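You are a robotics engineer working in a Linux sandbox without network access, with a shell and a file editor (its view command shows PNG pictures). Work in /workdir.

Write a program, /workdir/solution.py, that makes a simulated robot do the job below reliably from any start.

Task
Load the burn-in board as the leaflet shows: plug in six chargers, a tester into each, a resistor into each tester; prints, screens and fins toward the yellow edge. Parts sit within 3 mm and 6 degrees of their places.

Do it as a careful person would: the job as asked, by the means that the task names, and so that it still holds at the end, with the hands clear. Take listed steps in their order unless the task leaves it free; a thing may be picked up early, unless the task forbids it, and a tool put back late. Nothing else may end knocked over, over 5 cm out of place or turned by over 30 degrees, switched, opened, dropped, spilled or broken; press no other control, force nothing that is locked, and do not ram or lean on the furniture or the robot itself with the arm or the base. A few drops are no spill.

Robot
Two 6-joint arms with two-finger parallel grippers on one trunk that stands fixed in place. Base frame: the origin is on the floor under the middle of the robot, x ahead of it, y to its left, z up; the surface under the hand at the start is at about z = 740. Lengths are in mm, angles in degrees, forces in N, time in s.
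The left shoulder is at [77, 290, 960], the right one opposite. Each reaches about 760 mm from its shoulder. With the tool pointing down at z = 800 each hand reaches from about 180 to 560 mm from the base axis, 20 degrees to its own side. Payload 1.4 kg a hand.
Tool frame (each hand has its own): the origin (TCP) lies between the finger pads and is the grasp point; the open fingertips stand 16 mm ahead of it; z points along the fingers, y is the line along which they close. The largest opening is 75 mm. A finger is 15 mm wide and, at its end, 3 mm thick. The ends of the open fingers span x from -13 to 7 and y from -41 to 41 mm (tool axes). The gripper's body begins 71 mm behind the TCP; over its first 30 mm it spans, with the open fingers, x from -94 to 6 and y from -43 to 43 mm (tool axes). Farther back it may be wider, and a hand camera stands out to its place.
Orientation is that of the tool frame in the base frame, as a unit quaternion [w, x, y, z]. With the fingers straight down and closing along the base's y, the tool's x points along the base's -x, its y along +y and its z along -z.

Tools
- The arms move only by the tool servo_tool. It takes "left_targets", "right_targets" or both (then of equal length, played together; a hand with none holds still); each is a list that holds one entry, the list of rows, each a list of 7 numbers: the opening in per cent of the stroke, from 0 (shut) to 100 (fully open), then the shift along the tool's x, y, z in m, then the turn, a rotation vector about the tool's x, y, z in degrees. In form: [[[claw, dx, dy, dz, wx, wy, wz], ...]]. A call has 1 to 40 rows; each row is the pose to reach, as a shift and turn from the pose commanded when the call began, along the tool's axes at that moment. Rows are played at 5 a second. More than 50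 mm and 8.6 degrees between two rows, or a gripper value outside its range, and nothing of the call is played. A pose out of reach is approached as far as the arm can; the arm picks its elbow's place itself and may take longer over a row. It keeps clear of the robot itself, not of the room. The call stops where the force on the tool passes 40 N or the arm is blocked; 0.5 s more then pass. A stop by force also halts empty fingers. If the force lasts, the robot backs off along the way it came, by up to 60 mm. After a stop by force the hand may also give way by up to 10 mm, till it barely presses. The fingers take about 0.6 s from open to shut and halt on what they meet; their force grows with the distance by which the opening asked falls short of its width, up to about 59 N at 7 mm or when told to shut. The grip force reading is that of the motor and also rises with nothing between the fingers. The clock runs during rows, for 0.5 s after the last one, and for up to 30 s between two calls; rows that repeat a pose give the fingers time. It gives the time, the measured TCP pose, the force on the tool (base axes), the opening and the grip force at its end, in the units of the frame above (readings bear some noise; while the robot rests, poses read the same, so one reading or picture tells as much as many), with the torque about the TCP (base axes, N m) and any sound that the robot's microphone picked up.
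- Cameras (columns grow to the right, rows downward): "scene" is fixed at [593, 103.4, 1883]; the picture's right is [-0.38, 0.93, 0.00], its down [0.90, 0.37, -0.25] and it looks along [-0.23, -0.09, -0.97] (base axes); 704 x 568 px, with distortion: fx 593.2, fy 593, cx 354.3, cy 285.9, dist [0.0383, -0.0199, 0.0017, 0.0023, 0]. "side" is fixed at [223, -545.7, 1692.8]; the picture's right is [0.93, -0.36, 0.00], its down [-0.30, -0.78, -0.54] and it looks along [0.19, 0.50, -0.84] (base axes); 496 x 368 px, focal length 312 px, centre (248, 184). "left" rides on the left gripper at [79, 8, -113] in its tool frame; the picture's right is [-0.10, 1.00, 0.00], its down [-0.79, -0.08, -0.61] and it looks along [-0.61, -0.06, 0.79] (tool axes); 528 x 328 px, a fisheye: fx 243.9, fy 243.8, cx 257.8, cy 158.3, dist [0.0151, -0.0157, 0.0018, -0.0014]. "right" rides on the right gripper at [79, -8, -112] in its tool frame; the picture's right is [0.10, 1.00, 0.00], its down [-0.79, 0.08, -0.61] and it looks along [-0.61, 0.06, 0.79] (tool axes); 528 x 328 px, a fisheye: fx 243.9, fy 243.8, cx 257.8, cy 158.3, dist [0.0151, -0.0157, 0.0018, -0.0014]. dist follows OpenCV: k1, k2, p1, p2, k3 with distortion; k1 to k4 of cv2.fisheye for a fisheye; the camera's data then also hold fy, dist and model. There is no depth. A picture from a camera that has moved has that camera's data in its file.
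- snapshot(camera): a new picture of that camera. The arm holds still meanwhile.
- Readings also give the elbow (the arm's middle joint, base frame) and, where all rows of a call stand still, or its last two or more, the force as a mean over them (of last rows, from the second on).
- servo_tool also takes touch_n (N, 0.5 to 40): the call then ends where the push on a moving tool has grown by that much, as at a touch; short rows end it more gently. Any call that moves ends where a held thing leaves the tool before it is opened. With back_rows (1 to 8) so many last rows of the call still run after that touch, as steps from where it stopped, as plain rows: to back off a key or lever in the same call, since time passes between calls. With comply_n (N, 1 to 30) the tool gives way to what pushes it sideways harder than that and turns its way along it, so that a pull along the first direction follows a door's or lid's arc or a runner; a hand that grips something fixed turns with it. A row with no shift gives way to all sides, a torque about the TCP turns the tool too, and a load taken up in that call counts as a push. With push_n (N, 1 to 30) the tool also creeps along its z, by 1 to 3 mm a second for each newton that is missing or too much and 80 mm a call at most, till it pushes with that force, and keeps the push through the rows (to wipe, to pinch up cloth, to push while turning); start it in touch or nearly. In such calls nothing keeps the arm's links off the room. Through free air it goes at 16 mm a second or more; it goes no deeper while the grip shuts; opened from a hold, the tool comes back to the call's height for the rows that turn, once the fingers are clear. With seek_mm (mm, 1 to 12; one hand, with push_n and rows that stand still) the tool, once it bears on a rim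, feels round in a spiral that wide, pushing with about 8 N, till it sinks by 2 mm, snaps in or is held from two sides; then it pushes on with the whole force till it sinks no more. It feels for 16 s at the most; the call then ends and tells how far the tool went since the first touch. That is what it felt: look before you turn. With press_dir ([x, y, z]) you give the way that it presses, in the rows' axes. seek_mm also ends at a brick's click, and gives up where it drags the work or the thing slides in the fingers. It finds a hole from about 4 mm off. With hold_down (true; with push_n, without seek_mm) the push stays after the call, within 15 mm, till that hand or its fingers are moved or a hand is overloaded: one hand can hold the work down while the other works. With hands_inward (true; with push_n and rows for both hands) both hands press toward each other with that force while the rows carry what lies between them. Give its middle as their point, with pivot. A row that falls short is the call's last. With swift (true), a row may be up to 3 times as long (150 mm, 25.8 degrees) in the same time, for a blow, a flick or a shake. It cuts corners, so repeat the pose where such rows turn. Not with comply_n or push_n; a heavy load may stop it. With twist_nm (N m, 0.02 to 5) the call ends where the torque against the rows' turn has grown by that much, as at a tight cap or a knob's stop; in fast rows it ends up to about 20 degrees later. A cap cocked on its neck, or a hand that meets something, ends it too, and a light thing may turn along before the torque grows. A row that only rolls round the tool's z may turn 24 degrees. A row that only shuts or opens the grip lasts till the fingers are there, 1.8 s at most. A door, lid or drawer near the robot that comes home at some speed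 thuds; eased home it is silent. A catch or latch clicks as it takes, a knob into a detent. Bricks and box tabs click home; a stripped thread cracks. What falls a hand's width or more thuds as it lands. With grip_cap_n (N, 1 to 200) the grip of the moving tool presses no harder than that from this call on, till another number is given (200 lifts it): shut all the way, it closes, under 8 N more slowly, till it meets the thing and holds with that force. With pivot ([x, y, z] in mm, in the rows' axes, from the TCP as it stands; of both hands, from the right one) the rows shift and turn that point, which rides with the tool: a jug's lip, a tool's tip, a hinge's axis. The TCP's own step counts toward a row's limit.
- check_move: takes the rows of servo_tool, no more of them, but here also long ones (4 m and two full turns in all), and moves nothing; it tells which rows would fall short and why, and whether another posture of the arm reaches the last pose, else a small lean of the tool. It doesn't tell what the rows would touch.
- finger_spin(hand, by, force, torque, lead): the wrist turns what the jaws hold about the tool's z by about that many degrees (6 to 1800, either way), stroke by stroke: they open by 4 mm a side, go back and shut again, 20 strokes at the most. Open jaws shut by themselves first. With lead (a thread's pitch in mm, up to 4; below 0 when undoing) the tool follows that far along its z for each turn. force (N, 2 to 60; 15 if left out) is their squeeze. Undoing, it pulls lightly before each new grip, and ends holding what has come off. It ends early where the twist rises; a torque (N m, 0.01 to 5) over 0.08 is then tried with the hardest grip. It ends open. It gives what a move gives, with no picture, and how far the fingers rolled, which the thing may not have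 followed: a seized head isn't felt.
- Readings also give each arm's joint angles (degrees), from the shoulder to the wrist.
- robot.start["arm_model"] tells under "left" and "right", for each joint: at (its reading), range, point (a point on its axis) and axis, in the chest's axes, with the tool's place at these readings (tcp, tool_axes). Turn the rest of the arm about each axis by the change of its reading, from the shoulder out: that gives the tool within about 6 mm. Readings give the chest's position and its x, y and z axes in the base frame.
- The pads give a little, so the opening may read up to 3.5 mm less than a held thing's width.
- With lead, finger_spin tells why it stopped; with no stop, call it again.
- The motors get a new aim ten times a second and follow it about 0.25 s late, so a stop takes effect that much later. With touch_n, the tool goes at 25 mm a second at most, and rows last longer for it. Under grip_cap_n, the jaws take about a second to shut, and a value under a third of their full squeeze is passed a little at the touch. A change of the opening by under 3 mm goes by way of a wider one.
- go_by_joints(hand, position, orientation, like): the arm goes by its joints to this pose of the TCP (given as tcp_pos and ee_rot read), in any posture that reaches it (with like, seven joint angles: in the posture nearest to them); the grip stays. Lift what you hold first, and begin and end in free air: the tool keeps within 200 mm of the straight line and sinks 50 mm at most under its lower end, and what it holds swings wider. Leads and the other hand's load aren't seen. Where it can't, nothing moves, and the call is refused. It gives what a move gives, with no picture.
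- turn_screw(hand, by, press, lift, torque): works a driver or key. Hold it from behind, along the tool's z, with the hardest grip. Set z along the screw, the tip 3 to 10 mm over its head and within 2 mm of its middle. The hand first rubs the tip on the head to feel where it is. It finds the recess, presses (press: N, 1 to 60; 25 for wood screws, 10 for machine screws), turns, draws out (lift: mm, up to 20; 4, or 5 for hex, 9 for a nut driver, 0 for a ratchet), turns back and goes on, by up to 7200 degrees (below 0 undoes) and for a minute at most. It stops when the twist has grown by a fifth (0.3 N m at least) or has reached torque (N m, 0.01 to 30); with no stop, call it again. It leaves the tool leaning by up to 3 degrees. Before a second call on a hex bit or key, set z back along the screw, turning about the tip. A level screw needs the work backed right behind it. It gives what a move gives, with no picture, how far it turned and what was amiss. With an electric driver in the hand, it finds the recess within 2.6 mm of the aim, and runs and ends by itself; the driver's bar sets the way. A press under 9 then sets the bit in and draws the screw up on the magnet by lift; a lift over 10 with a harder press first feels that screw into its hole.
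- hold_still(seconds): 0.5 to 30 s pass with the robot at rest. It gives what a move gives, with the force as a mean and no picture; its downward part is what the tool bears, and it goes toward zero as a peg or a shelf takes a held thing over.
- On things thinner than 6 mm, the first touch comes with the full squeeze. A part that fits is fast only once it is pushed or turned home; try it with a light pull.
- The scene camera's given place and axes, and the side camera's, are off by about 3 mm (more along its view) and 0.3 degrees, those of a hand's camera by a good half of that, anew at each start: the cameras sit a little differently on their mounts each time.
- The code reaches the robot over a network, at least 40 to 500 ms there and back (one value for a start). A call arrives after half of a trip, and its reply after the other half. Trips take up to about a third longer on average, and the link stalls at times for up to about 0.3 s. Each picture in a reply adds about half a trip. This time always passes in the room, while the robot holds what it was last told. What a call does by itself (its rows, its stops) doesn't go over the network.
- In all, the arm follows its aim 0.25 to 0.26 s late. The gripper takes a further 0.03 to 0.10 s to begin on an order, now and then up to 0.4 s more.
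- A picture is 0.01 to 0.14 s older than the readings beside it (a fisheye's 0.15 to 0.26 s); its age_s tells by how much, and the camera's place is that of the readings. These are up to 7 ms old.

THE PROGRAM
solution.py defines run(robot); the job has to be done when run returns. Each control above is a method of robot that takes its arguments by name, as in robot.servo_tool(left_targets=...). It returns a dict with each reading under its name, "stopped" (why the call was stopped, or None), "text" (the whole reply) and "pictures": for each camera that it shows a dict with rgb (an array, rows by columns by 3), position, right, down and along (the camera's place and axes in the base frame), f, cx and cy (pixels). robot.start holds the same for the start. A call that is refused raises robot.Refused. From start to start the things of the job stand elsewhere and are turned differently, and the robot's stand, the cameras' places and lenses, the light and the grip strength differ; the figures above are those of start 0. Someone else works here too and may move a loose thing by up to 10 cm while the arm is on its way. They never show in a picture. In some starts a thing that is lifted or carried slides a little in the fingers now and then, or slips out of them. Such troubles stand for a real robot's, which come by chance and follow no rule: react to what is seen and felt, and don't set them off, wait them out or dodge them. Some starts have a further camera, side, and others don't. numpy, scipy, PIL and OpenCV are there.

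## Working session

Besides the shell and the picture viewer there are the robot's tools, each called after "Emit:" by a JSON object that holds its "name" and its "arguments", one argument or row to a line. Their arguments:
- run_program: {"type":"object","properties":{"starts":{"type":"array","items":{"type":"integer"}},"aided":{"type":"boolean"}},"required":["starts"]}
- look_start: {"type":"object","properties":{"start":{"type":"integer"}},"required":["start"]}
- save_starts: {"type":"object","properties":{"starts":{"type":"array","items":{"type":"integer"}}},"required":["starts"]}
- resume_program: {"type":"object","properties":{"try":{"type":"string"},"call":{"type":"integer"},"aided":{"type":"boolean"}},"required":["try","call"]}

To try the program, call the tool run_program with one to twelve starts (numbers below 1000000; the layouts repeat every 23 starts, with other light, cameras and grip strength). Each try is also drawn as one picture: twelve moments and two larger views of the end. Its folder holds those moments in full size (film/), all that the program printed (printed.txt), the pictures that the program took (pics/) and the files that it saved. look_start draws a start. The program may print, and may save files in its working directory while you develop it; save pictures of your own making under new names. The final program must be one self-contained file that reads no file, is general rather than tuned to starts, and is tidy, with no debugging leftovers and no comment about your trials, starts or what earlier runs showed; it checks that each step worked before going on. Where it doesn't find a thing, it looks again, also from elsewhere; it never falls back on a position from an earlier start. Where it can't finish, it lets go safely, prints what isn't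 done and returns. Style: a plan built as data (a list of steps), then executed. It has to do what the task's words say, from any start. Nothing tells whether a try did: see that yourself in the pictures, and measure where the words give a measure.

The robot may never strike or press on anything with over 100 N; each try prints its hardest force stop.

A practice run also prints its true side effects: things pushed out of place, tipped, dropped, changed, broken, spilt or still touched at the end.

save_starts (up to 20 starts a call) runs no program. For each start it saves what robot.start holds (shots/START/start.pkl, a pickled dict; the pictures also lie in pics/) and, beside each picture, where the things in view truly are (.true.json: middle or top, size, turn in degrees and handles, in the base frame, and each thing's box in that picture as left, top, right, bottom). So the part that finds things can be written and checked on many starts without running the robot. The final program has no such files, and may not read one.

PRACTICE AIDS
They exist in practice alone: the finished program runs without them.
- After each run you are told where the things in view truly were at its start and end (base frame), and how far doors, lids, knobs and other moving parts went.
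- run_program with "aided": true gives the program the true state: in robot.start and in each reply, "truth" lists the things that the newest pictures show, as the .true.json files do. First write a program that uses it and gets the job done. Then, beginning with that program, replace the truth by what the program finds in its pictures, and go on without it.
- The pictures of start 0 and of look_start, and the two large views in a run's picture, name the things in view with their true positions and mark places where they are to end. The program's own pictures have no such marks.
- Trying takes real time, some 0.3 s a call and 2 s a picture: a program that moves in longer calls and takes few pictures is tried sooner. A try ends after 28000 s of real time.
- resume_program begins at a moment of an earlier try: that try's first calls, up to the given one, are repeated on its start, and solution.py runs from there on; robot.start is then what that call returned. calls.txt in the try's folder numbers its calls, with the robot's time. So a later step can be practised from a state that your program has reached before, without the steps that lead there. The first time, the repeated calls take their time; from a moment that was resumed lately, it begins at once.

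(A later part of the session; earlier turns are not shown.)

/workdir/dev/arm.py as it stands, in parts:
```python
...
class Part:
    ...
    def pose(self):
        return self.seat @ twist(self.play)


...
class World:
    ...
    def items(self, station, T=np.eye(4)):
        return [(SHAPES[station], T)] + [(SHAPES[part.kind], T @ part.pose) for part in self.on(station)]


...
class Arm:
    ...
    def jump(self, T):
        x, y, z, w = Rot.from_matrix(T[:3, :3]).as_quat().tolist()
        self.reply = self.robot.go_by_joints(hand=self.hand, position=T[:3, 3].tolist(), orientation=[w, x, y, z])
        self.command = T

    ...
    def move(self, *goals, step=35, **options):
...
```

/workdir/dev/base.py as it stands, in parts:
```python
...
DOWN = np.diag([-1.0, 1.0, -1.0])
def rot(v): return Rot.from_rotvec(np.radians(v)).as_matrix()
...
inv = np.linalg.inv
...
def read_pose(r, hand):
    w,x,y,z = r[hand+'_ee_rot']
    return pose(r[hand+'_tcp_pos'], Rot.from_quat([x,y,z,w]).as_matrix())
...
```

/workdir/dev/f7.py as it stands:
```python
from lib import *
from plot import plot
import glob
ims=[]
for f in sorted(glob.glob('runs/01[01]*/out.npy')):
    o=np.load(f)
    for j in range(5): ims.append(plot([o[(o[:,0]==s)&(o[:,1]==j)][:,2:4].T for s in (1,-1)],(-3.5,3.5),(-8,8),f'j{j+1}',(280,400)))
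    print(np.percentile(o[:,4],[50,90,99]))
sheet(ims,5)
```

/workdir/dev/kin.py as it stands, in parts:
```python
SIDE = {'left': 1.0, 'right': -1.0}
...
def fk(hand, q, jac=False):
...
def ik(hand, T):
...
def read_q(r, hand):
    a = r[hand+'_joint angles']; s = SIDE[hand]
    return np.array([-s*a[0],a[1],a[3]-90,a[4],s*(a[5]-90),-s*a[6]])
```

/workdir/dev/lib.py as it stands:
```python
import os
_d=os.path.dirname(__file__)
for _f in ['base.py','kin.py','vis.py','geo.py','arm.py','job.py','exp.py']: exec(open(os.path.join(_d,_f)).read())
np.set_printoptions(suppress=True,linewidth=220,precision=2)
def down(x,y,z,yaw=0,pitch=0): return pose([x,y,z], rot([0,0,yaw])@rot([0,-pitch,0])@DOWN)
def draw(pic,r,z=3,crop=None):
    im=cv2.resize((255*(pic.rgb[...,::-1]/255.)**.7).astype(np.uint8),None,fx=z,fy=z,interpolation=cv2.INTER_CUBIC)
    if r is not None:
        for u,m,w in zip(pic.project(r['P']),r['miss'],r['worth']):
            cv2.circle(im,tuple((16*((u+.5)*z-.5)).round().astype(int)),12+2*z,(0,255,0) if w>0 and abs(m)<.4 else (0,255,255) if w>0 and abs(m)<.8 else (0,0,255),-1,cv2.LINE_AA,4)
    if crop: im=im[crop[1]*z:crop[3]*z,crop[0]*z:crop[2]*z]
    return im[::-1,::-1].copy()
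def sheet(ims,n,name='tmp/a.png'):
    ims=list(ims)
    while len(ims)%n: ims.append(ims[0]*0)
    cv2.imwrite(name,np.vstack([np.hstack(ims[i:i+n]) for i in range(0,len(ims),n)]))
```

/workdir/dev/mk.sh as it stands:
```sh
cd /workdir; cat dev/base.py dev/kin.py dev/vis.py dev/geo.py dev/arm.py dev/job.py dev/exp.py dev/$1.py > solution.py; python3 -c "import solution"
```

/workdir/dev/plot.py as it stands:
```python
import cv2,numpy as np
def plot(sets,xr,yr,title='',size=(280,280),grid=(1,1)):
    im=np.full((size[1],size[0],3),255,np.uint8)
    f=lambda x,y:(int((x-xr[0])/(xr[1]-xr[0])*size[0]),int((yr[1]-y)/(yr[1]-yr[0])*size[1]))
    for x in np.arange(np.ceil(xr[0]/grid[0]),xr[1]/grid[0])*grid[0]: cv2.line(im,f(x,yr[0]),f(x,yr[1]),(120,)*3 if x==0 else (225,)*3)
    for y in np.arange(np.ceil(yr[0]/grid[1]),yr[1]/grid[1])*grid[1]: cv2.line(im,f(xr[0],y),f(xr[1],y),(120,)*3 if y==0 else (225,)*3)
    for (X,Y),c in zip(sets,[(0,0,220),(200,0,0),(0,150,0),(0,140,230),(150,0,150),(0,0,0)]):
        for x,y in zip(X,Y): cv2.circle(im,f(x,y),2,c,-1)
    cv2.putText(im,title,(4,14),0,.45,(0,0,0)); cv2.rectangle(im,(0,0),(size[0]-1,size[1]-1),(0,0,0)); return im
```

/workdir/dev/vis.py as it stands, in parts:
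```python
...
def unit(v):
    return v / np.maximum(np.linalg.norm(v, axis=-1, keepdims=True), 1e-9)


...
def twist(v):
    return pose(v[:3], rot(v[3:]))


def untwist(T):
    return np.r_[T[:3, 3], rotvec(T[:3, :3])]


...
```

```bash
cd /workdir && cat > dev/c2.py <<'EOF'
# usage: c2.py run from to : command minus reading per call
from lib import *
import sys,glob
LOG,_=pickle.load(open(glob.glob(f'runs/{sys.argv[1]}*/log.pkl')[0],'rb')); C={}; Q={}
for n,name,kw,r in LOG:
    if name=='go_by_joints':
        w,x,y,z=kw['orientation']; C[kw['hand']]=pose(kw['position'],Rot.from_quat([x,y,z,w]).as_matrix()); Q[kw['hand']]=ik(kw['hand'],read_pose(r,kw['hand']))
    if name!='servo_tool': continue
    h='left' if 'left_targets' in kw else 'right'; T=read_pose(r,h); q=ik(h,T); rows=np.array(kw[h+'_targets'][0])
    C[h]=C[h]@twist(rows[-1,1:]*[1000,1000,1000,1,1,1])
    if r['stopped']: C[h]=T
    if int(sys.argv[2])<=n<=int(sys.argv[3]): print(n,h[0],len(rows),'dq',q-Q[h],'cmd-q',ik(h,C[h])-q,'q-rq',(q-read_q(r,h)).round(1),r['stopped'] or '')
    Q[h]=q
EOF
python3 dev/c2.py 011_start0 1 135; python3 dev/f7.py
```

```text
6 l 9 dq [-11.25  24.05   5.81 -54.03 -17.75  -1.51] cmd-q [-0.65  0.77 -0.84 -1.84 -1.36 -0.63] q-rq [-0.1 -0.   0.1  0.   0.1 -0. ] 
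8 l 3 dq [  0.07   1.15   5.92 -11.11   1.7   -6.75] cmd-q [-0.73  1.02  0.74 -1.47  1.38 -0.82] q-rq [-0.   0.1 -0.   0.  -0.   0. ] 
10 l 5 dq [ 0.04  5.5   2.59 -8.25 -0.05 -0.12] cmd-q [-0.49  1.31  0.85 -1.6   0.22 -0.2 ] q-rq [ 0.  -0.  -0.   0.1  0.  -0. ] 
12 l 3 dq [ 0.03 -0.13  0.01  0.16 -0.39  0.02] cmd-q [-0.03  0.13 -0.01 -0.16  0.39 -0.02] q-rq [-0.1 -0.1  0.1  0.   0.   0. ] 
13 l 1 dq [ 0.14  0.05 -0.06  0.06 -0.21  0.08] cmd-q [-0.14 -0.05  0.06 -0.06  0.21 -0.08] q-rq [ 0.1 -0.   0.  -0.  -0.1  0.1] 
14 l 2 dq [-0.01  0.03 -0.05  0.01  0.13  0.03] cmd-q [-0.13 -0.08  0.11 -0.07  0.08 -0.11] q-rq [-0.   0.  -0.   0.1  0.   0. ] 
16 l 6 dq [-0.18 -5.93 -3.27 10.24  0.02 -0.19] cmd-q [-0.06 -1.8  -1.15  0.78  0.45  0.02] q-rq [ 0.  -0.   0.   0.  -0.  -0.1] 
17 l 16 dq [-58.32  30.99 -64.27  32.15  46.82 -56.69] cmd-q [-0.09  1.41 -1.6   1.54  1.55 -0.83] q-rq [-0.  -0.   0.1 -0.1 -0.  -0.1] 
19 l 3 dq [ -0.44   2.73   7.39 -11.49   0.21  -2.44] cmd-q [-0.5   0.98  0.68 -2.14  0.   -0.77] q-rq [ 0.  -0.1  0.2 -0.2 -0.   0. ] 
21 l 3 dq [-0.35  0.29  2.17 -3.42  0.07 -0.13] cmd-q [-0.46  0.39  0.78 -1.68 -0.81 -0.43] q-rq [-0.   0.1 -0.1  0.1  0.2 -0. ] 
22 l 3 dq [ 0.12 -0.13  0.09 -0.55 -0.64 -0.01] cmd-q [-0.12  0.13 -0.09  0.55  0.64  0.01] q-rq [ 0.   0.1 -0.1  0.1  0.  -0. ] 
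23 l 3 dq [ 0.07 -0.04  0.09 -0.11 -0.32  0.08] cmd-q [-0.07  0.04 -0.09  0.11  0.32 -0.08] q-rq [-0.   0.  -0.   0.  -0.1 -0.1] 
24 l 3 dq [ 0.07 -0.    0.07 -0.11 -0.16  0.02] cmd-q [-0.07  0.   -0.07  0.11  0.16 -0.02] q-rq [-0.1  0.   0.   0.   0.  -0. ] 
25 l 3 dq [-0.07  0.12 -0.23  0.26 -0.49 -0.03] cmd-q [ 0.07 -0.12  0.23 -0.26  0.49  0.03] q-rq [-0.   0.1 -0.2  0.2 -0.  -0.1] 
26 l 3 dq [ 0.03 -0.07  0.13 -0.39  0.5   0.03] cmd-q [-0.03  0.07 -0.13  0.39 -0.5  -0.03] q-rq [ 0.   0.1 -0.1  0.1  0.  -0. ] 
28 l 3 dq [-0.01 -0.02  0.09 -0.19  0.12 -0.07] cmd-q [ 0.01  0.02 -0.09  0.19 -0.12  0.07] q-rq [-0.  -0.1  0.   0.  -0.  -0.1] 
29 l 3 dq [ 0.03 -0.08  0.19 -0.24 -0.    0.18] cmd-q [-0.03  0.08 -0.19  0.24  0.   -0.18] q-rq [ 0.  -0.1  0.2 -0.2 -0.1  0.1] 
31 l 8 dq [-0.04  1.45 -0.17 -0.27  0.09 -0.2 ] cmd-q [ 0.04  3.09  1.47  2.16 -0.62  0.22] q-rq [-0.   0.  -0.   0.1  0.1 -0.1] 
33 l 2 dq [ 0.03 -0.22 -0.1   0.02  0.02  0.1 ] cmd-q [-0.03  0.22  0.1  -0.02 -0.02 -0.1 ] q-rq [ 0.   0.1 -0.1  0.  -0.  -0. ] 
35 l 1 dq [ 0.01 -0.04  0.    0.03 -0.01  0.01] cmd-q [-0.01  0.04 -0.   -0.03  0.01 -0.01] q-rq [ 0.   0.  -0.1  0.1 -0.  -0. ] 
36 l 2 dq [-0.    0.04 -0.07  0.03  0.   -0.  ] cmd-q [-0.01  0.    0.07 -0.07  0.   -0.01] q-rq [ 0.   0.1 -0.2  0.1 -0.  -0. ] 
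37 l 5 dq [-0.03 -2.06 -5.67  8.    0.12 -0.03] cmd-q [ 0.02 -2.56 -0.52  0.78  0.07 -0.01] q-rq [-0.   0.1 -0.2  0.2  0.1 -0.1] 
39 l 18 dq [ 70.12 -62.3   52.51  34.18 -29.11  62.86] cmd-q [ 0.26  0.96 -1.51  1.54 -1.13  1.  ] q-rq [ 0.   0.   0.  -0.  -0.   0.1] 
40 r 19 dq [ 70.49  60.39 -57.65 -31.04 -30.07  57.81] cmd-q [ 0.27  1.73 -1.51  1.38 -1.51  0.66] q-rq [-0.  -0.   0.2 -0.1  0.1 -0. ] 
42 r 2 dq [ 0.37 -0.03  7.23 -8.96 -0.29 -4.76] cmd-q [ 0.37 -2.47  0.91 -1.41  0.49 -0.73] q-rq [ 0.   0.  -0.1  0.1 -0.  -0. ] 
44 r 19 dq [-70.5  -62.75  51.5   38.22  32.08 -58.53] cmd-q [-0.63  1.17 -1.73  1.55  1.35 -1.2 ] q-rq [ 0.  -0.   0.1 -0.  -0.   0.1] 
46 r 19 dq [ 72.13  63.6  -60.46 -28.55 -37.2   63.97] cmd-q [ 0.21  1.05 -0.22  0.43 -1.3   0.7 ] q-rq [ 0.1 -0.   0.   0.  -0.   0. ] 
48 r 3 dq [-1.33  2.34  2.21 -4.03  4.43 -5.74] cmd-q [-0.3   1.65  0.3  -1.01  1.33 -0.84] q-rq [ 0.  -0.1  0.1 -0.1 -0.  -0. ] 
50 r 4 dq [-0.01  1.87  4.83 -6.98 -0.06 -0.23] cmd-q [-0.41  1.68  0.72 -1.14 -0.26 -0.53] q-rq [ 0.  -0.1  0.2 -0.2 -0.1  0.1] 
52 r 3 dq [ 0.07 -0.02 -0.18  0.12 -0.75  0.01] cmd-q [-0.07  0.02  0.18 -0.12  0.75 -0.01] q-rq [-0. -0. -0.  0. -0. -0.] 
53 r 3 dq [-0.   -0.    0.04  0.41 -0.28  0.01] cmd-q [ 0.    0.   -0.04 -0.41  0.28 -0.01] q-rq [-0.  -0.   0.   0.1  0.1 -0. ] 
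54 r 3 dq [ 0.   -0.04  0.11 -0.27  0.04 -0.04] cmd-q [-0.    0.04 -0.11  0.27 -0.04  0.04] q-rq [-0.  -0.1  0.1 -0.1  0.1 -0.1] 
55 r 1 dq [ 0.02 -0.08  0.18 -0.2  -0.06 -0.02] cmd-q [-0.02  0.08 -0.18  0.2   0.06  0.02] q-rq [ 0.  -0.1  0.3 -0.3  0.1 -0.1] 
56 r 2 dq [ 0.    0.07 -0.19  0.12 -0.    0.  ] cmd-q [-0.03  0.    0.01  0.08  0.06  0.02] q-rq [ 0.  -0.1  0.1 -0.1 -0.  -0.1] 
58 r 6 dq [ 0.05 -1.67 -5.78  8.65 -0.04  0.11] cmd-q [-0.02 -2.83 -1.18  0.71  0.38  0.01] q-rq [ 0.1  0.2 -0.3  0.2 -0.1  0. ] 
59 r 9 dq [-22.18 -30.23  45.82 -22.5   13.75 -16.21] cmd-q [ 0.11 -1.93  0.68 -1.75  1.26 -0.74] q-rq [-0.   0.   0.1 -0.  -0.1 -0.1] 
61 r 4 dq [-0.2   7.55 -0.05 -7.26  0.55 -1.31] cmd-q [-0.06  0.77 -1.08 -2.55  0.94 -0.55] q-rq [-0.  -0.   0.  -0.1  0.  -0.1] 
63 r 4 dq [-0.06  1.6   1.02 -3.24 -0.05  0.21] cmd-q [-0.18  1.18  1.17 -2.2   0.35 -0.03] q-rq [ 0.  -0.  -0.1  0.  -0.   0.1] 
64 r 3 dq [ 0.09 -0.13  0.09 -0.78 -0.15 -0.08] cmd-q [-0.09  0.13 -0.09  0.78  0.15  0.08] q-rq [ 0.  -0.1  0.  -0.1  0.  -0.1] 
65 r 3 dq [ 0.15  0.06 -0.1   0.08 -0.31  0.02] cmd-q [-0.15 -0.06  0.1  -0.08  0.31 -0.02] q-rq [-0.   0.  -0.1  0.   0.   0. ] 
66 r 3 dq [-0.03 -0.01 -0.13  0.04 -0.5  -0.02] cmd-q [ 0.03  0.01  0.13 -0.04  0.5   0.02] q-rq [ 0.  -0.  -0.2  0.3  0.   0. ] 
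67 r 3 dq [-0.07 -0.01  0.06 -0.08  0.26  0.04] cmd-q [ 0.07  0.01 -0.06  0.08 -0.26 -0.04] q-rq [ 0.  -0.  -0.1  0.1 -0.   0.1] 
68 r 3 dq [ 0.09 -0.06  0.23 -0.57  0.3  -0.08] cmd-q [-0.09  0.06 -0.23  0.57 -0.3   0.08] q-rq [ 0.  -0.1  0.1 -0.2 -0.  -0. ] 
69 r 3 dq [-0.02  0.03 -0.02  0.65 -0.23 -0.03] cmd-q [ 0.02 -0.03  0.02 -0.65  0.23  0.03] q-rq [ 0.  -0.1  0.1 -0.1  0.  -0. ] 
70 r 3 dq [-0.02 -0.01  0.01 -0.93  0.34 -0.01] cmd-q [ 0.02  0.01 -0.01  0.93 -0.34  0.01] q-rq [-0.  -0.1  0.1 -0.1 -0.  -0.1] 
71 r 3 dq [ 0.03 -0.03  0.06  0.74 -0.26  0.02] cmd-q [-0.03  0.03 -0.06 -0.74  0.26 -0.02] q-rq [ 0.  -0.1  0.1 -0.1  0.  -0. ] 
72 r 3 dq [-0.02  0.13 -0.17 -0.32 -0.07  0.03] cmd-q [ 0.02 -0.13  0.17  0.32  0.07 -0.03] q-rq [ 0.  0. -0. -0. -0. -0.] 
73 r 3 dq [-0.   -0.05 -0.04  0.42  0.29  0.05] cmd-q [ 0.    0.05  0.04 -0.42 -0.29 -0.05] q-rq [ 0.  -0.  -0.1  0.1  0.   0. ] 
75 r 3 dq [-0.09  0.01  0.02 -0.16  0.16 -0.04] cmd-q [ 0.09 -0.01 -0.02  0.16 -0.16  0.04] q-rq [ 0.  -0.  -0.   0.   0.1  0. ] 
76 r 3 dq [-0.02 -0.    0.02 -0.05  0.23  0.07] cmd-q [ 0.02  0.   -0.02  0.05 -0.23 -0.07] q-rq [-0.  -0.  -0.  -0.   0.   0.1] 
77 r 3 dq [ 0.07  0.04 -0.07  0.03 -0.   -0.06] cmd-q [-0.07 -0.04  0.07 -0.03  0.    0.06] q-rq [-0.   0.  -0.1  0.1  0.   0. ] 
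78 r 3 dq [ 0.02 -0.05  0.09 -0.38 -0.31 -0.03] cmd-q [-0.02  0.05 -0.09  0.38  0.31  0.03] q-rq [-0. -0. -0.  0.  0. -0.] 
79 r 3 dq [-0.01  0.01 -0.02  0.25  0.14  0.09] cmd-q [ 0.01 -0.01  0.02 -0.25 -0.14 -0.09] q-rq [ 0.1 -0.  -0.  -0.  -0.   0.1] 
81 r 3 dq [ 0.02  0.04 -0.09  0.08 -0.27  0.04] cmd-q [-0.02 -0.04  0.09 -0.08  0.27 -0.04] q-rq [-0.   0.  -0.1  0.2 -0.   0. ] 
83 r 8 dq [ 0.03  1.7   0.14 -0.6   0.2   0.03] cmd-q [-0.03  2.7   1.14  2.82  0.13 -0.  ] q-rq [ 0.   0.  -0.1  0.1 -0.   0. ] 
85 r 4 dq [-0.02  0.98  0.54 -1.28  0.19 -0.03] cmd-q [0.02 4.18 2.95 7.33 0.75 0.13] q-rq [ 0.   0.  -0.   0.1 -0.   0.1] 
86 r 4 dq [ 0.05  0.41  0.68 -0.77  0.13 -0.23] cmd-q [-0.05  7.32  4.49  9.78  1.25  0.37] q-rq [-0.   0.  -0.1  0.1 -0.1 -0. ] 
87 r 4 dq [ 0.   -0.18  0.51 -1.66 -0.29 -0.17] cmd-q [0. 0. 0. 0. 0. 0.] q-rq [ 0.1  0.1 -0.1  0.1 -0.1  0.1] stopped in row 4 (right hand): the arm was blocked; the commanded pose is now the measured one
88 r 1 dq [-0.01 -0.06 -0.03 -0.01 -0.01 -0.02] cmd-q [0.01 0.06 0.03 0.01 0.01 0.02] q-rq [ 0.1 -0.  -0.1  0.  -0.1  0.1] 
90 r 1 dq [-0.01 -0.02  0.    0.01  0.01 -0.01] cmd-q [ 0.01  0.02 -0.   -0.01 -0.01  0.01] q-rq [ 0.  -0.  -0.1  0.1 -0.1  0.1] 
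91 r 2 dq [ 0.04 -0.01  0.08 -0.11  0.01 -0.09] cmd-q [-0.03  0.03 -0.08  0.1  -0.02  0.1 ] q-rq [-0.  -0.  -0.  -0.1 -0.1 -0. ] 
92 r 5 dq [-0.08 -3.8  -2.45  8.28  0.15  0.01] cmd-q [ 0.1  -2.75 -1.47  0.58 -0.02  0.03] q-rq [-0.   0.1  0.  -0.1 -0.  -0. ] 
94 r 15 dq [-49.17 -42.49  12.65  60.92  20.08 -43.78] cmd-q [-0.69 -1.46  0.03  0.05  2.1  -0.89] q-rq [-0.1 -0.  -0.   0.   0.1  0. ] 
95 l 9 dq [-20.14  16.    13.99 -52.46  -9.32 -10.25] cmd-q [-0.84  0.34  1.33 -1.61 -2.03 -1.24] q-rq [-0.   0.  -0.1  0.1  0.1  0.1] 
97 l 3 dq [ -1.     7.69   2.47 -10.63  -0.19  -1.49] cmd-q [-1.    0.55  0.8  -0.57 -1.33 -0.85] q-rq [ 0.1  0.  -0.  -0.  -0.1 -0. ] 
99 l 3 dq [ 0.33 -0.01  0.01  0.02 -0.44  0.17] cmd-q [-0.33  0.01 -0.01 -0.02  0.44 -0.17] q-rq [ 0.   0.   0.  -0.1 -0.1  0. ] 
100 l 3 dq [ 0.06  0.09 -0.16  0.17 -0.39  0.05] cmd-q [-0.06 -0.09  0.16 -0.17  0.39 -0.05] q-rq [-0.   0.1 -0.1  0.1  0.1 -0. ] 
101 l 3 dq [ 0.02 -0.12  0.05  0.54 -0.34 -0.04] cmd-q [-0.02  0.12 -0.05 -0.54  0.34  0.04] q-rq [-0.  -0.  -0.   0.1  0.  -0. ] 
102 l 3 dq [ 0.11  0.05 -0.03 -0.   -0.67  0.  ] cmd-q [-0.11 -0.05  0.03  0.    0.67 -0.  ] q-rq [ 0.  0. -0. -0.  0. -0.] 
103 l 3 dq [ 0.07 -0.04  0.03 -0.01 -0.54 -0.  ] cmd-q [-0.07  0.04 -0.03  0.01  0.54  0.  ] q-rq [ 0.1 -0.  -0.  -0.   0.  -0. ] 
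104 l 5 dq [-0.53  6.17  2.86 -9.59  2.92 -0.31] cmd-q [-0.99  0.8   1.11 -1.1   0.47 -0.85] q-rq [-0.1 -0.   0.  -0.   0.  -0.2] 
106 l 3 dq [ 0.38 -0.06  0.02  0.3  -0.53  0.23] cmd-q [-0.38  0.06 -0.02 -0.3   0.53 -0.23] q-rq [ 0.   0.   0.2 -0.2  0.1 -0. ] 
107 l 3 dq [ 0.12  0.07 -0.18  0.26 -0.53  0.07] cmd-q [-0.12 -0.07  0.18 -0.26  0.53 -0.07] q-rq [ 0.   0.1 -0.  -0.  -0.1  0. ] 
108 l 3 dq [ 0.1  -0.03  0.07  0.42 -0.29  0.06] cmd-q [-0.1   0.03 -0.07 -0.42  0.29 -0.06] q-rq [-0.1  0.   0.1 -0.1  0.1  0. ] 
109 l 3 dq [ 0.13 -0.02 -0.    0.06 -0.56  0.06] cmd-q [-0.13  0.02  0.   -0.06  0.56 -0.06] q-rq [ 0.1  0.   0.1 -0.1  0.   0.1] 
110 l 3 dq [ 0.02  0.01 -0.07 -0.88 -0.55 -0.07] cmd-q [-0.02 -0.01  0.07  0.88  0.55  0.07] q-rq [-0.  -0.1 -0.   0.1  0.1 -0. ] 
111 l 3 dq [ 0.44  0.05 -0.08  0.52 -0.8   0.1 ] cmd-q [-0.44 -0.05  0.08 -0.52  0.8  -0.1 ] q-rq [ 0.  -0.   0.  -0.  -0.1 -0. ] 
112 l 3 dq [ 0.34 -0.03  0.02  0.63 -0.82  0.03] cmd-q [-0.34  0.03 -0.02 -0.63  0.82 -0.03] q-rq [ 0.1 -0.1  0.   0.  -0.1  0. ] 
113 l 3 dq [ 0.14  0.05 -0.12 -0.93 -0.7   0.09] cmd-q [-0.14 -0.05  0.12  0.93  0.7  -0.09] q-rq [ 0.  -0.  -0.1  0.1 -0.1  0. ] 
114 l 3 dq [ 0.09 -0.02  0.07  1.05 -0.38 -0.09] cmd-q [-0.09  0.02 -0.07 -1.05  0.38  0.09] q-rq [ 0.  -0.   0.1 -0.1  0.1 -0.1] 
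115 l 3 dq [ 0.12  0.02 -0.13 -1.   -0.59  0.07] cmd-q [-0.12 -0.02  0.13  1.    0.59 -0.07] q-rq [ 0.  -0.  -0.   0.1 -0.1  0. ] 
116 l 1 dq [ 0.22 -0.01  0.04 -0.03  0.04 -0.01] cmd-q [-0.22  0.01 -0.04  0.03 -0.04  0.01] q-rq [-0.  -0.  -0.   0.1  0.  -0. ] 
117 l 2 dq [ 0.   -0.02  0.08 -0.19 -0.15 -0.07] cmd-q [-0.23  0.03 -0.12  0.22  0.11  0.08] q-rq [-0.  -0.   0.1 -0.1  0.1 -0.1] 
119 l 6 dq [-0.09 -6.4  -3.51 10.08  0.37 -0.05] cmd-q [-0.31 -1.88 -1.26  1.95  0.33 -0.31] q-rq [ 0.1 -0.  -0.  -0.  -0.1  0.1] 
120 l 16 dq [-50.6   33.43 -66.08  29.75  41.65 -48.69] cmd-q [-0.67  0.61 -1.4   1.91  0.71 -1.64] q-rq [-0.   0.  -0.1  0.1 -0.  -0. ] 
122 l 3 dq [ 0.86  6.66  1.48 -6.38  0.09 -0.93] cmd-q [-0.3  -0.14  1.05 -1.36 -1.82 -1.46] q-rq [ 0.   0.1 -0.1  0.1  0.1 -0. ] 
124 l 3 dq [-0.16 -0.49  2.76 -4.37  0.11  0.02] cmd-q [-0.79 -2.93  1.51 -1.23 -0.14 -1.45] q-rq [-0.  -0.   0.1 -0.1 -0.   0.1] 
125 l 4 dq [ 0.35  0.02  0.4  -0.3  -0.3   0.08] cmd-q [-0.35 -0.02 -0.4   0.3   0.3  -0.08] q-rq [ 0.  -0.  -0.1  0.1  0.1 -0. ] 
126 l 3 dq [ 0.24 -0.04 -0.02  0.05 -0.6   0.13] cmd-q [-0.24  0.04  0.02 -0.05  0.6  -0.13] q-rq [ 0.1 -0.   0.   0.  -0.   0.1] 
127 l 3 dq [ 0.18  0.12 -0.27  0.23 -0.43 -0.  ] cmd-q [-0.18 -0.12  0.27 -0.23  0.43  0.  ] q-rq [ 0.   0.1 -0.3  0.3 -0.  -0.1] 
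128 l 3 dq [ 0.24 -0.11  0.16 -0.16 -0.67  0.11] cmd-q [-0.24  0.11 -0.16  0.16  0.67 -0.11] q-rq [ 0.1 -0.  -0.   0.1 -0.1 -0. ] 
129 l 3 dq [ 0.24  0.07 -0.2   0.14 -0.56  0.02] cmd-q [-0.24 -0.07  0.2  -0.14  0.56 -0.02] q-rq [ 0.   0.  -0.1  0.   0.   0. ] 
130 l 3 dq [ 0.15 -0.02  0.08 -0.1  -0.34  0.02] cmd-q [-0.15  0.02 -0.08  0.1   0.34 -0.02] q-rq [-0.   0.  -0.  -0.1  0.2 -0.1] 
131 l 3 dq [ 0.18 -0.1   0.09 -0.07 -0.51  0.12] cmd-q [-0.18  0.1  -0.09  0.07  0.51 -0.12] q-rq [ 0.  -0.1  0.1 -0.1 -0.   0.1] 
132 l 3 dq [ 0.21 -0.   -0.02 -0.   -0.57  0.11] cmd-q [-0.21  0.    0.02  0.    0.57 -0.11] q-rq [ 0.  -0.1  0.1 -0.1 -0.1  0.1] 
133 l 3 dq [ 0.14  0.09 -0.2   0.11 -0.35  0.01] cmd-q [-0.14 -0.09  0.2  -0.11  0.35 -0.01] q-rq [-0.   0.  -0.1  0.1  0.1 -0. ] 
134 l 3 dq [ 0.13 -0.05  0.09 -0.09 -0.36  0.11] cmd-q [-0.13  0.05 -0.09  0.09  0.36 -0.11] q-rq [ 0.   0.1  0.  -0.  -0.   0.1] 
[0.13 0.41 0.67]
[0.14 0.37 0.74]
```

View /workdir/tmp/a.png

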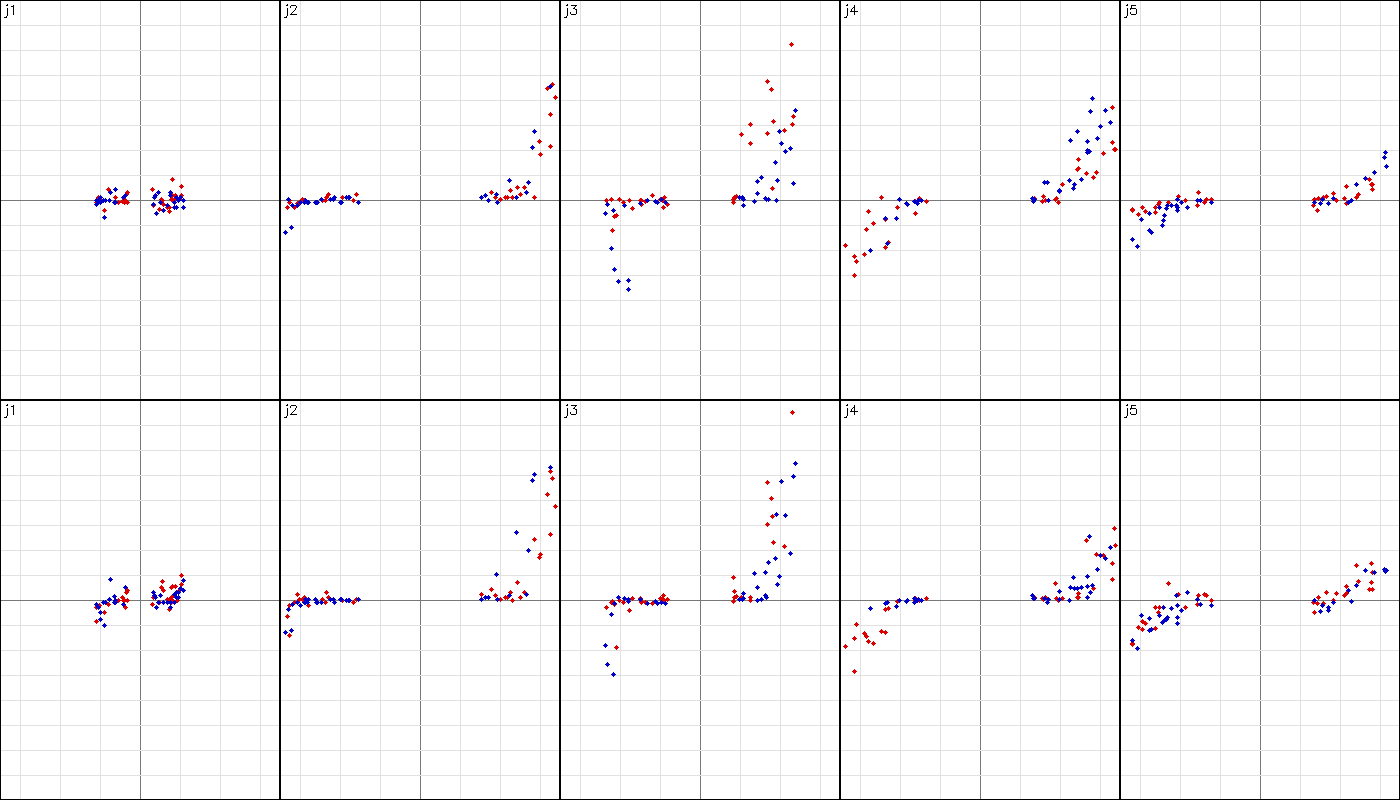

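```bash
cd /workdir && cat > dev/c3.py <<'EOF'
# usage: c3.py run : drift of the believed command, from torques
from lib import *
from plot import plot
import sys,glob
LOG,_=pickle.load(open(glob.glob(f'runs/{sys.argv[1]}*/log.pkl')[0],'rb')); C={}; D={'left':[],'right':[]}
K=np.array([80,80,80,18,18,18.])
for n,name,kw,r in LOG:
    if name=='go_by_joints':
        w,x,y,z=kw['orientation']; C[kw['hand']]=pose(kw['position'],Rot.from_quat([x,y,z,w]).as_matrix())
    if name!='servo_tool': continue
    for h in SIDE:
        if h+'_targets' not in kw: continue
        T=read_pose(r,h); q=ik(h,T); rows=np.array(kw[h+'_targets'][0])
        C[h]=C[h]@twist(rows[-1,1:]*[1000,1000,1000,1,1,1])
        if r['stopped']: C[h]=T
        J=fk(h,q,True)[1]; tau=-J.T@np.r_[np.array(r[h+'_ft_force'])/1000,r[h+'_wrist_torque']]
        D[h].append(np.r_[n,np.degrees(tau/K),ik(h,C[h])-q])
N=int(sys.argv[2]); ims=[]
for j in range(6):
    ims.append(plot([(d[:,0],d[:,1+j]-d[:,7+j]) for d in (np.array(D[h]) for h in SIDE if D[h])],(0,N),(-2,2),f'j{j+1}',(460,300),(20,.5)))
sheet(ims,3)
EOF
python3 dev/c3.py 011_start0 300; grep -n "" runs/011_start0/calls.txt | sed -n 1,12p | cut -c1-400
```

```text
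1:1 1.6 s go_by_joints
2:2 1.9 s snapshot
3:3 3.8 s go_by_joints
4:4 4.1 s snapshot
5:5 4.5 s snapshot
6:6 30.4 s servo_tool
7:7 30.7 s snapshot
8:8 32.6 s servo_tool
9:9 32.9 s snapshot
10:10 35.0 s servo_tool
11:11 35.3 s snapshot
12:12 37.0 s servo_tool
```

View /workdir/tmp/a.png

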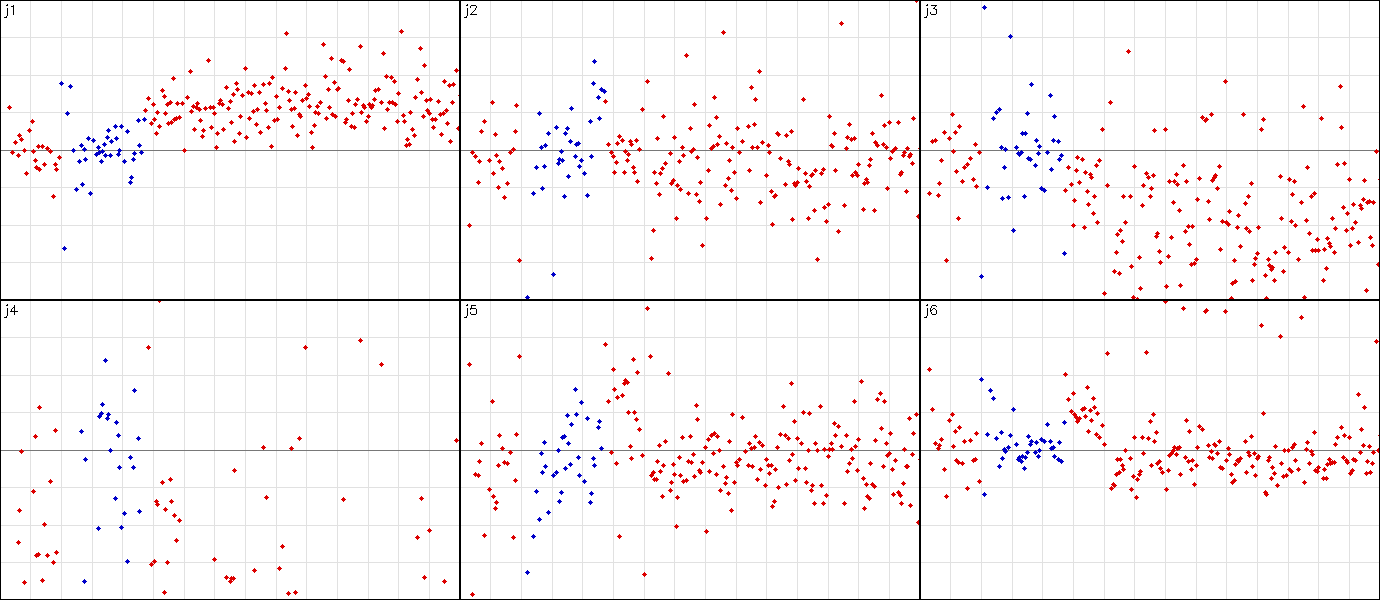

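```bash
cd /workdir && cat > dev/e8.py <<'EOF'
def both(robot,arms,qs):
    kw={}
    for a,Q in zip(arms,qs):
        P=[fk(a.hand,q) for q in Q]
        kw[a.hand+'_targets']=[[[100,*(untwist(inv(a.command)@T)/[1000,1000,1000,1,1,1]).tolist()] for T in P]]; a.command=P[-1]
    r=robot.servo_tool(**kw)
    for a in arms: a.reply=r
    assert not r['stopped']
def main(robot):
    w=World(); arms=L,R=Arm(robot,'left',w),Arm(robot,'right',w); I=np.eye(6); out=[]; t0=time.time()
    for a in arms: a.jump(down(270,450*SIDE[a.hand],980,0,15))
    for ip,(x,y,p) in enumerate([(590,130,35),(450,350,30)]):
        for a in arms: a.move(down(x,y*SIDE[a.hand],900,0,p))
        for j,(s0,ds,n) in {0:(0.05,.06,14),1:(1.0,.12,14),2:(.5,.1,14),3:(.7,.12,14),4:(.6,.15,14)}.items():
            for sg in (1,-1):
                q0=[a.q for a in arms]; both(robot,arms,[[q] for q in q0]); TJ=[fk(a.hand,a.q,True) for a in arms]
                for k in range(n):
                    amp=sg*(s0+ds*k); both(robot,arms,[[q+I[j]*amp] for q in q0])
                    for a,(T,J) in zip(arms,TJ):
                        d=read_pose(a.reply,a.hand)[:3,3]-T[:3,3]; u=unit(J[:3,j]); out.append((ip,SIDE[a.hand],j,amp,d@u,np.radians(np.linalg.norm(J[:3,j]))))
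    np.save('out.npy',out); print(time.time()-t0,robot.n,' '*2500)
EOF
sh dev/mk.sh e8
```

```text
(no output)
```

Emit:
{"name": "run_program", "arguments": {
  "starts": [0,1,2,3]
}}

```text
start 0: the program crashed; ended at 0 s after 0 calls; force stops 0; side effects: none; picture: runs/012_start0/film.png
truly, at the start (base frame, mm): new charger middle [476.0, 425.0, 780.0], turned -105.0 degrees; usb tester middle [507.0, 49.0, 771.0], turned -92.0 degrees; load resistor middle [415.0, -290.0, 771.0], turned -78.0 degrees; new charger middle [458.0, 359.0, 780.0], turned -105.0 degrees; usb tester middle [505.0, -1.0, 771.0], turned -92.0 degrees; load resistor middle [427.0, -343.0, 771.0], turned -78.0 degrees; new charger middle [441.0, 293.0, 780.0], turned -105.0 degrees; usb tester middle [504.0, -51.0, 771.0], turned -92.0 degrees; load resistor middle [439.0, -397.0, 771.0], turned -78.0 degrees; new charger middle [536.0, 409.0, 780.0], turned -105.0 degrees; usb tester middle [502.0, -101.0, 771.0], turned -92.0 degrees; load resistor middle [471.0, -277.0, 771.0], turned -78.0 degrees; new charger middle [518.0, 343.0, 780.0], turned -105.0 degrees; usb tester middle [500.0, -151.0, 771.0], turned -92.0 degrees; load resistor middle [483.0, -331.0, 771.0], turned -78.0 degrees; new charger middle [501.0, 277.0, 780.0], turned -105.0 degrees
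truly, at the end (base frame, mm): new charger middle [476.0, 425.0, 780.0], turned -105.0 degrees; usb tester middle [507.0, 49.0, 771.0], turned -92.0 degrees; load resistor middle [415.0, -290.0, 771.0], turned -78.0 degrees; new charger middle [458.0, 359.0, 780.0], turned -105.0 degrees; usb tester middle [505.0, -1.0, 771.0], turned -92.0 degrees; load resistor middle [427.0, -343.0, 771.0], turned -78.0 degrees; new charger middle [441.0, 293.0, 780.0], turned -105.0 degrees; usb tester middle [504.0, -51.0, 771.0], turned -92.0 degrees; load resistor middle [439.0, -397.0, 771.0], turned -78.0 degrees; new charger middle [536.0, 409.0, 780.0], turned -105.0 degrees; usb tester middle [502.0, -101.0, 771.0], turned -92.0 degrees; load resistor middle [471.0, -277.0, 771.0], turned -78.0 degrees; new charger middle [518.0, 343.0, 780.0], turned -105.0 degrees; usb tester middle [500.0, -151.0, 771.0], turned -92.0 degrees; load resistor middle [483.0, -331.0, 771.0], turned -78.0 degrees; new charger middle [501.0, 277.0, 780.0], turned -105.0 degrees
Traceback (most recent call last):
  File "solution.py", line 1002, in run
    try: main(Spy(robot))
         ~~~~^^^^^^^^^^^^
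  File "solution.py", line 1014, in main
    for a in arms: a.jump(down(270,450*SIDE[a.hand],980,0,15))
                          ^^^^
NameError: name 'down' is not defined

start 1: the program crashed; ended at 0 s after 0 calls; force stops 0; side effects: none; picture: runs/012_start1/film.png
truly, at the start (base frame, mm): new charger middle [365.0, 359.0, 780.0], turned -51.0 degrees; usb tester middle [483.0, 20.0, 771.0], turned -98.0 degrees; load resistor middle [467.0, -324.0, 771.0], turned -119.0 degrees; new charger middle [408.0, 306.0, 780.0], turned -51.0 degrees; usb tester middle [476.0, -29.0, 771.0], turned -98.0 degrees; load resistor middle [440.0, -372.0, 771.0], turned -119.0 degrees; new charger middle [450.0, 253.0, 780.0], turned -51.0 degrees; usb tester middle [469.0, -79.0, 771.0], turned -98.0 degrees; load resistor middle [413.0, -420.0, 771.0], turned -119.0 degrees; new charger middle [413.0, 398.0, 780.0], turned -51.0 degrees; usb tester middle [462.0, -128.0, 771.0], turned -98.0 degrees; load resistor middle [518.0, -353.0, 771.0], turned -119.0 degrees; new charger middle [456.0, 345.0, 780.0], turned -51.0 degrees; usb tester middle [455.0, -178.0, 771.0], turned -98.0 degrees; load resistor middle [491.0, -401.0, 771.0], turned -119.0 degrees; new charger middle [498.0, 292.0, 780.0], turned -51.0 degrees
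truly, at the end (base frame, mm): new charger middle [365.0, 359.0, 780.0], turned -51.0 degrees; usb tester middle [483.0, 20.0, 771.0], turned -98.0 degrees; load resistor middle [467.0, -324.0, 771.0], turned -119.0 degrees; new charger middle [408.0, 306.0, 780.0], turned -51.0 degrees; usb tester middle [476.0, -29.0, 771.0], turned -98.0 degrees; load resistor middle [440.0, -372.0, 771.0], turned -119.0 degrees; new charger middle [450.0, 253.0, 780.0], turned -51.0 degrees; usb tester middle [469.0, -79.0, 771.0], turned -98.0 degrees; load resistor middle [413.0, -420.0, 771.0], turned -119.0 degrees; new charger middle [413.0, 398.0, 780.0], turned -51.0 degrees; usb tester middle [462.0, -128.0, 771.0], turned -98.0 degrees; load resistor middle [518.0, -353.0, 771.0], turned -119.0 degrees; new charger middle [456.0, 345.0, 780.0], turned -51.0 degrees; usb tester middle [455.0, -178.0, 771.0], turned -98.0 degrees; load resistor middle [491.0, -401.0, 771.0], turned -119.0 degrees; new charger middle [498.0, 292.0, 780.0], turned -51.0 degrees
Traceback (most recent call last):
  File "solution.py", line 1002, in run
    try: main(Spy(robot))
         ~~~~^^^^^^^^^^^^
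  File "solution.py", line 1014, in main
    for a in arms: a.jump(down(270,450*SIDE[a.hand],980,0,15))
                          ^^^^
NameError: name 'down' is not defined

start 2: the program crashed; ended at 0 s after 0 calls; force stops 0; side effects: none; picture: runs/012_start2/film.png
truly, at the start (base frame, mm): new charger middle [488.0, 324.0, 780.0], turned -105.0 degrees; usb tester middle [481.0, 20.0, 771.0], turned -88.0 degrees; load resistor middle [621.0, -356.0, 771.0], turned -67.0 degrees; new charger middle [470.0, 259.0, 780.0], turned -105.0 degrees; usb tester middle [482.0, -30.0, 771.0], turned -88.0 degrees; load resistor middle [642.0, -406.0, 771.0], turned -67.0 degrees; new charger middle [452.0, 193.0, 780.0], turned -105.0 degrees; usb tester middle [484.0, -80.0, 771.0], turned -88.0 degrees; load resistor middle [664.0, -457.0, 771.0], turned -67.0 degrees; new charger middle [548.0, 308.0, 780.0], turned -105.0 degrees; usb tester middle [486.0, -130.0, 771.0], turned -88.0 degrees; load resistor middle [674.0, -333.0, 771.0], turned -67.0 degrees; new charger middle [529.0, 242.0, 780.0], turned -105.0 degrees; usb tester middle [487.0, -180.0, 771.0], turned -88.0 degrees; load resistor middle [696.0, -384.0, 771.0], turned -67.0 degrees; new charger middle [511.0, 177.0, 780.0], turned -105.0 degrees
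truly, at the end (base frame, mm): new charger middle [488.0, 324.0, 780.0], turned -105.0 degrees; usb tester middle [481.0, 20.0, 771.0], turned -88.0 degrees; load resistor middle [621.0, -356.0, 771.0], turned -67.0 degrees; new charger middle [470.0, 259.0, 780.0], turned -105.0 degrees; usb tester middle [482.0, -30.0, 771.0], turned -88.0 degrees; load resistor middle [642.0, -406.0, 771.0], turned -67.0 degrees; new charger middle [452.0, 193.0, 780.0], turned -105.0 degrees; usb tester middle [484.0, -80.0, 771.0], turned -88.0 degrees; load resistor middle [664.0, -457.0, 771.0], turned -67.0 degrees; new charger middle [548.0, 308.0, 780.0], turned -105.0 degrees; usb tester middle [486.0, -130.0, 771.0], turned -88.0 degrees; load resistor middle [674.0, -333.0, 771.0], turned -67.0 degrees; new charger middle [529.0, 242.0, 780.0], turned -105.0 degrees; usb tester middle [487.0, -180.0, 771.0], turned -88.0 degrees; load resistor middle [696.0, -384.0, 771.0], turned -67.0 degrees; new charger middle [511.0, 177.0, 780.0], turned -105.0 degrees
Traceback (most recent call last):
  File "solution.py", line 1002, in run
    try: main(Spy(robot))
         ~~~~^^^^^^^^^^^^
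  File "solution.py", line 1014, in main
    for a in arms: a.jump(down(270,450*SIDE[a.hand],980,0,15))
                          ^^^^
NameError: name 'down' is not defined

start 3: the program crashed; ended at 0 s after 0 calls; force stops 0; side effects: none; picture: runs/012_start3/film.png
truly, at the start (base frame, mm): new charger middle [422.0, 371.0, 780.0], turned -88.0 degrees; usb tester middle [459.0, 78.0, 771.0], turned -82.0 degrees; load resistor middle [637.0, -309.0, 771.0], turned -105.0 degrees; new charger middle [424.0, 303.0, 780.0], turned -88.0 degrees; usb tester middle [466.0, 28.0, 771.0], turned -82.0 degrees; load resistor middle [623.0, -362.0, 771.0], turned -105.0 degrees; new charger middle [426.0, 235.0, 780.0], turned -88.0 degrees; usb tester middle [473.0, -21.0, 771.0], turned -82.0 degrees; load resistor middle [609.0, -416.0, 771.0], turned -105.0 degrees; new charger middle [484.0, 373.0, 780.0], turned -88.0 degrees; usb tester middle [480.0, -71.0, 771.0], turned -82.0 degrees; load resistor middle [693.0, -324.0, 771.0], turned -105.0 degrees; new charger middle [486.0, 305.0, 780.0], turned -88.0 degrees; usb tester middle [487.0, -120.0, 771.0], turned -82.0 degrees; load resistor middle [679.0, -377.0, 771.0], turned -105.0 degrees; new charger middle [488.0, 237.0, 780.0], turned -88.0 degrees
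truly, at the end (base frame, mm): new charger middle [422.0, 371.0, 780.0], turned -88.0 degrees; usb tester middle [459.0, 78.0, 771.0], turned -82.0 degrees; load resistor middle [637.0, -309.0, 771.0], turned -105.0 degrees; new charger middle [424.0, 303.0, 780.0], turned -88.0 degrees; usb tester middle [466.0, 28.0, 771.0], turned -82.0 degrees; load resistor middle [623.0, -362.0, 771.0], turned -105.0 degrees; new charger middle [426.0, 235.0, 780.0], turned -88.0 degrees; usb tester middle [473.0, -21.0, 771.0], turned -82.0 degrees; load resistor middle [609.0, -416.0, 771.0], turned -105.0 degrees; new charger middle [484.0, 373.0, 780.0], turned -88.0 degrees; usb tester middle [480.0, -71.0, 771.0], turned -82.0 degrees; load resistor middle [693.0, -324.0, 771.0], turned -105.0 degrees; new charger middle [486.0, 305.0, 780.0], turned -88.0 degrees; usb tester middle [487.0, -120.0, 771.0], turned -82.0 degrees; load resistor middle [679.0, -377.0, 771.0], turned -105.0 degrees; new charger middle [488.0, 237.0, 780.0], turned -88.0 degrees
Traceback (most recent call last):
  File "solution.py", line 1002, in run
    try: main(Spy(robot))
         ~~~~^^^^^^^^^^^^
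  File "solution.py", line 1014, in main
    for a in arms: a.jump(down(270,450*SIDE[a.hand],980,0,15))
                          ^^^^
NameError: name 'down' is not defined
```

```bash
cd /workdir; cat > dev/f9.py <<'EOF'
from lib import *
from plot import plot
import glob
ims=[]
for f in sorted(glob.glob('runs/012*/out.npy')):
    o=np.load(f)
    for j in range(5): ims.append(plot([o[(o[:,0]==p)&(o[:,1]==s)&(o[:,2]==j)][:,3:5].T for p in (0,1) for s in (1,-1)],(-1,1) if j==0 else (-3,3),(-8,8),f'j{j+1}',(300,260),(.5,1)))
sheet(ims,5)
EOF
python3 dev/f9.py
```

```text
Traceback (most recent call last):
  File "/workdir/dev/f9.py", line 8, in <module>
    sheet(ims,5)
    ~~~~~^^^^^^^
  File "/workdir/dev/lib.py", line 16, in sheet
    cv2.imwrite(name,np.vstack([np.hstack(ims[i:i+n]) for i in range(0,len(ims),n)]))
                     ~~~~~~~~~^^^^^^^^^^^^^^^^^^^^^^^^^^^^^^^^^^^^^^^^^^^^^^^^^^^^^^
    return _nx.concatenate(arrs, 0, dtype=dtype, casting=casting)
           ~~~~~~~~~~~~~~~^^^^^^^^^^^^^^^^^^^^^^^^^^^^^^^^^^^^^^^
ValueError: need at least one array to concatenate
```

View /workdir/tmp/a.png

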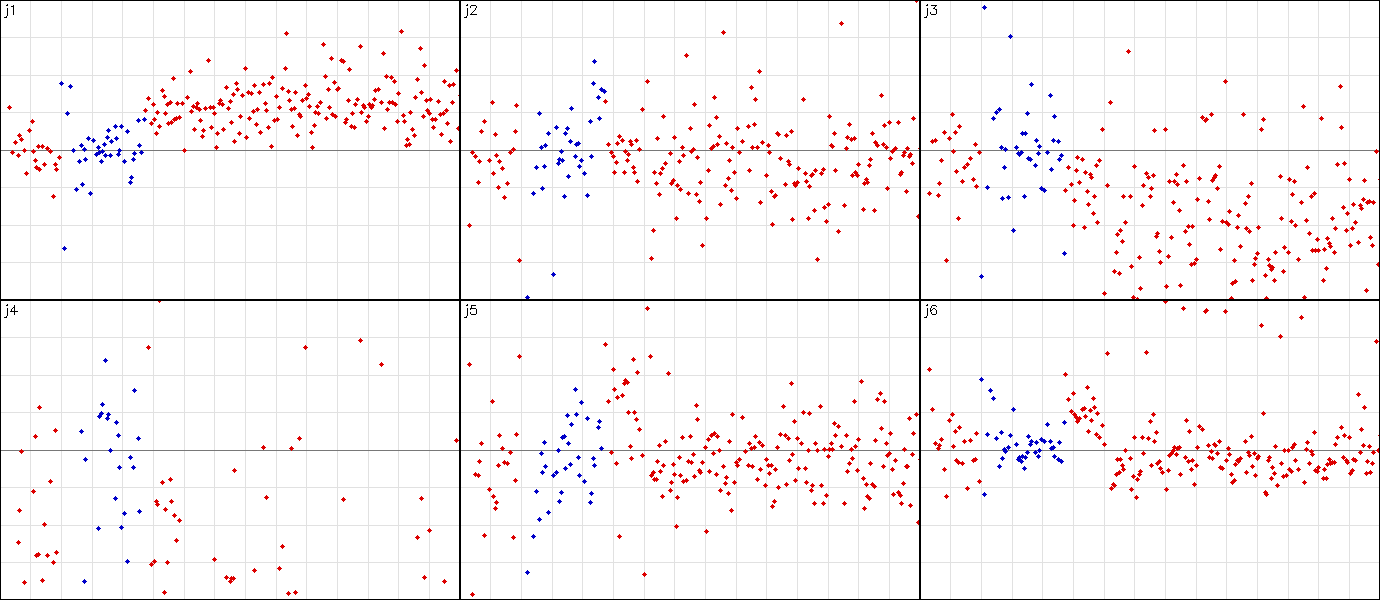

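```bash
cd /workdir && cat >> dev/exp.py <<'EOF'
def down(x,y,z,yaw=0,pitch=0): return pose([x,y,z], rot([0,0,yaw])@rot([0,-pitch,0])@DOWN)
EOF
cat > dev/chk.py <<'EOF'
import dis,builtins,runpy,types,sys,re
f=sys.argv[1]; g=runpy.run_path(f); src=open(f).read(); attrs=set(); stored=set()
def walk(c):
    for i in dis.get_instructions(c):
        if i.opname=='LOAD_GLOBAL' and i.argval not in g and not hasattr(builtins,i.argval): print('UNDEFINED',i.argval,c.co_name,i.positions.lineno)
        if i.opname in('STORE_ATTR','STORE_NAME'): stored.add(i.argval)
    for k in c.co_consts:
        if isinstance(k,types.CodeType): walk(k)
walk(compile(src,f,'exec'))
for o,a in set(re.findall(r'\b(self|arm|other|part|job|world|calibration|spec|step|pic)\.(\w+)',src)):
    if a not in stored and not re.search(r'\b'+a+r'(=|: )',src) and not a.startswith('_'): print('ATTR?',o,a)
EOF
echo 'cd /workdir; cat dev/base.py dev/kin.py dev/vis.py dev/geo.py dev/arm.py dev/job.py dev/exp.py dev/$1.py > solution.py; python3 dev/chk.py solution.py' > dev/mk.sh; sh dev/mk.sh e8; sed -i 's/012/013/' dev/f9.py
```

```text
ATTR? pic get
```

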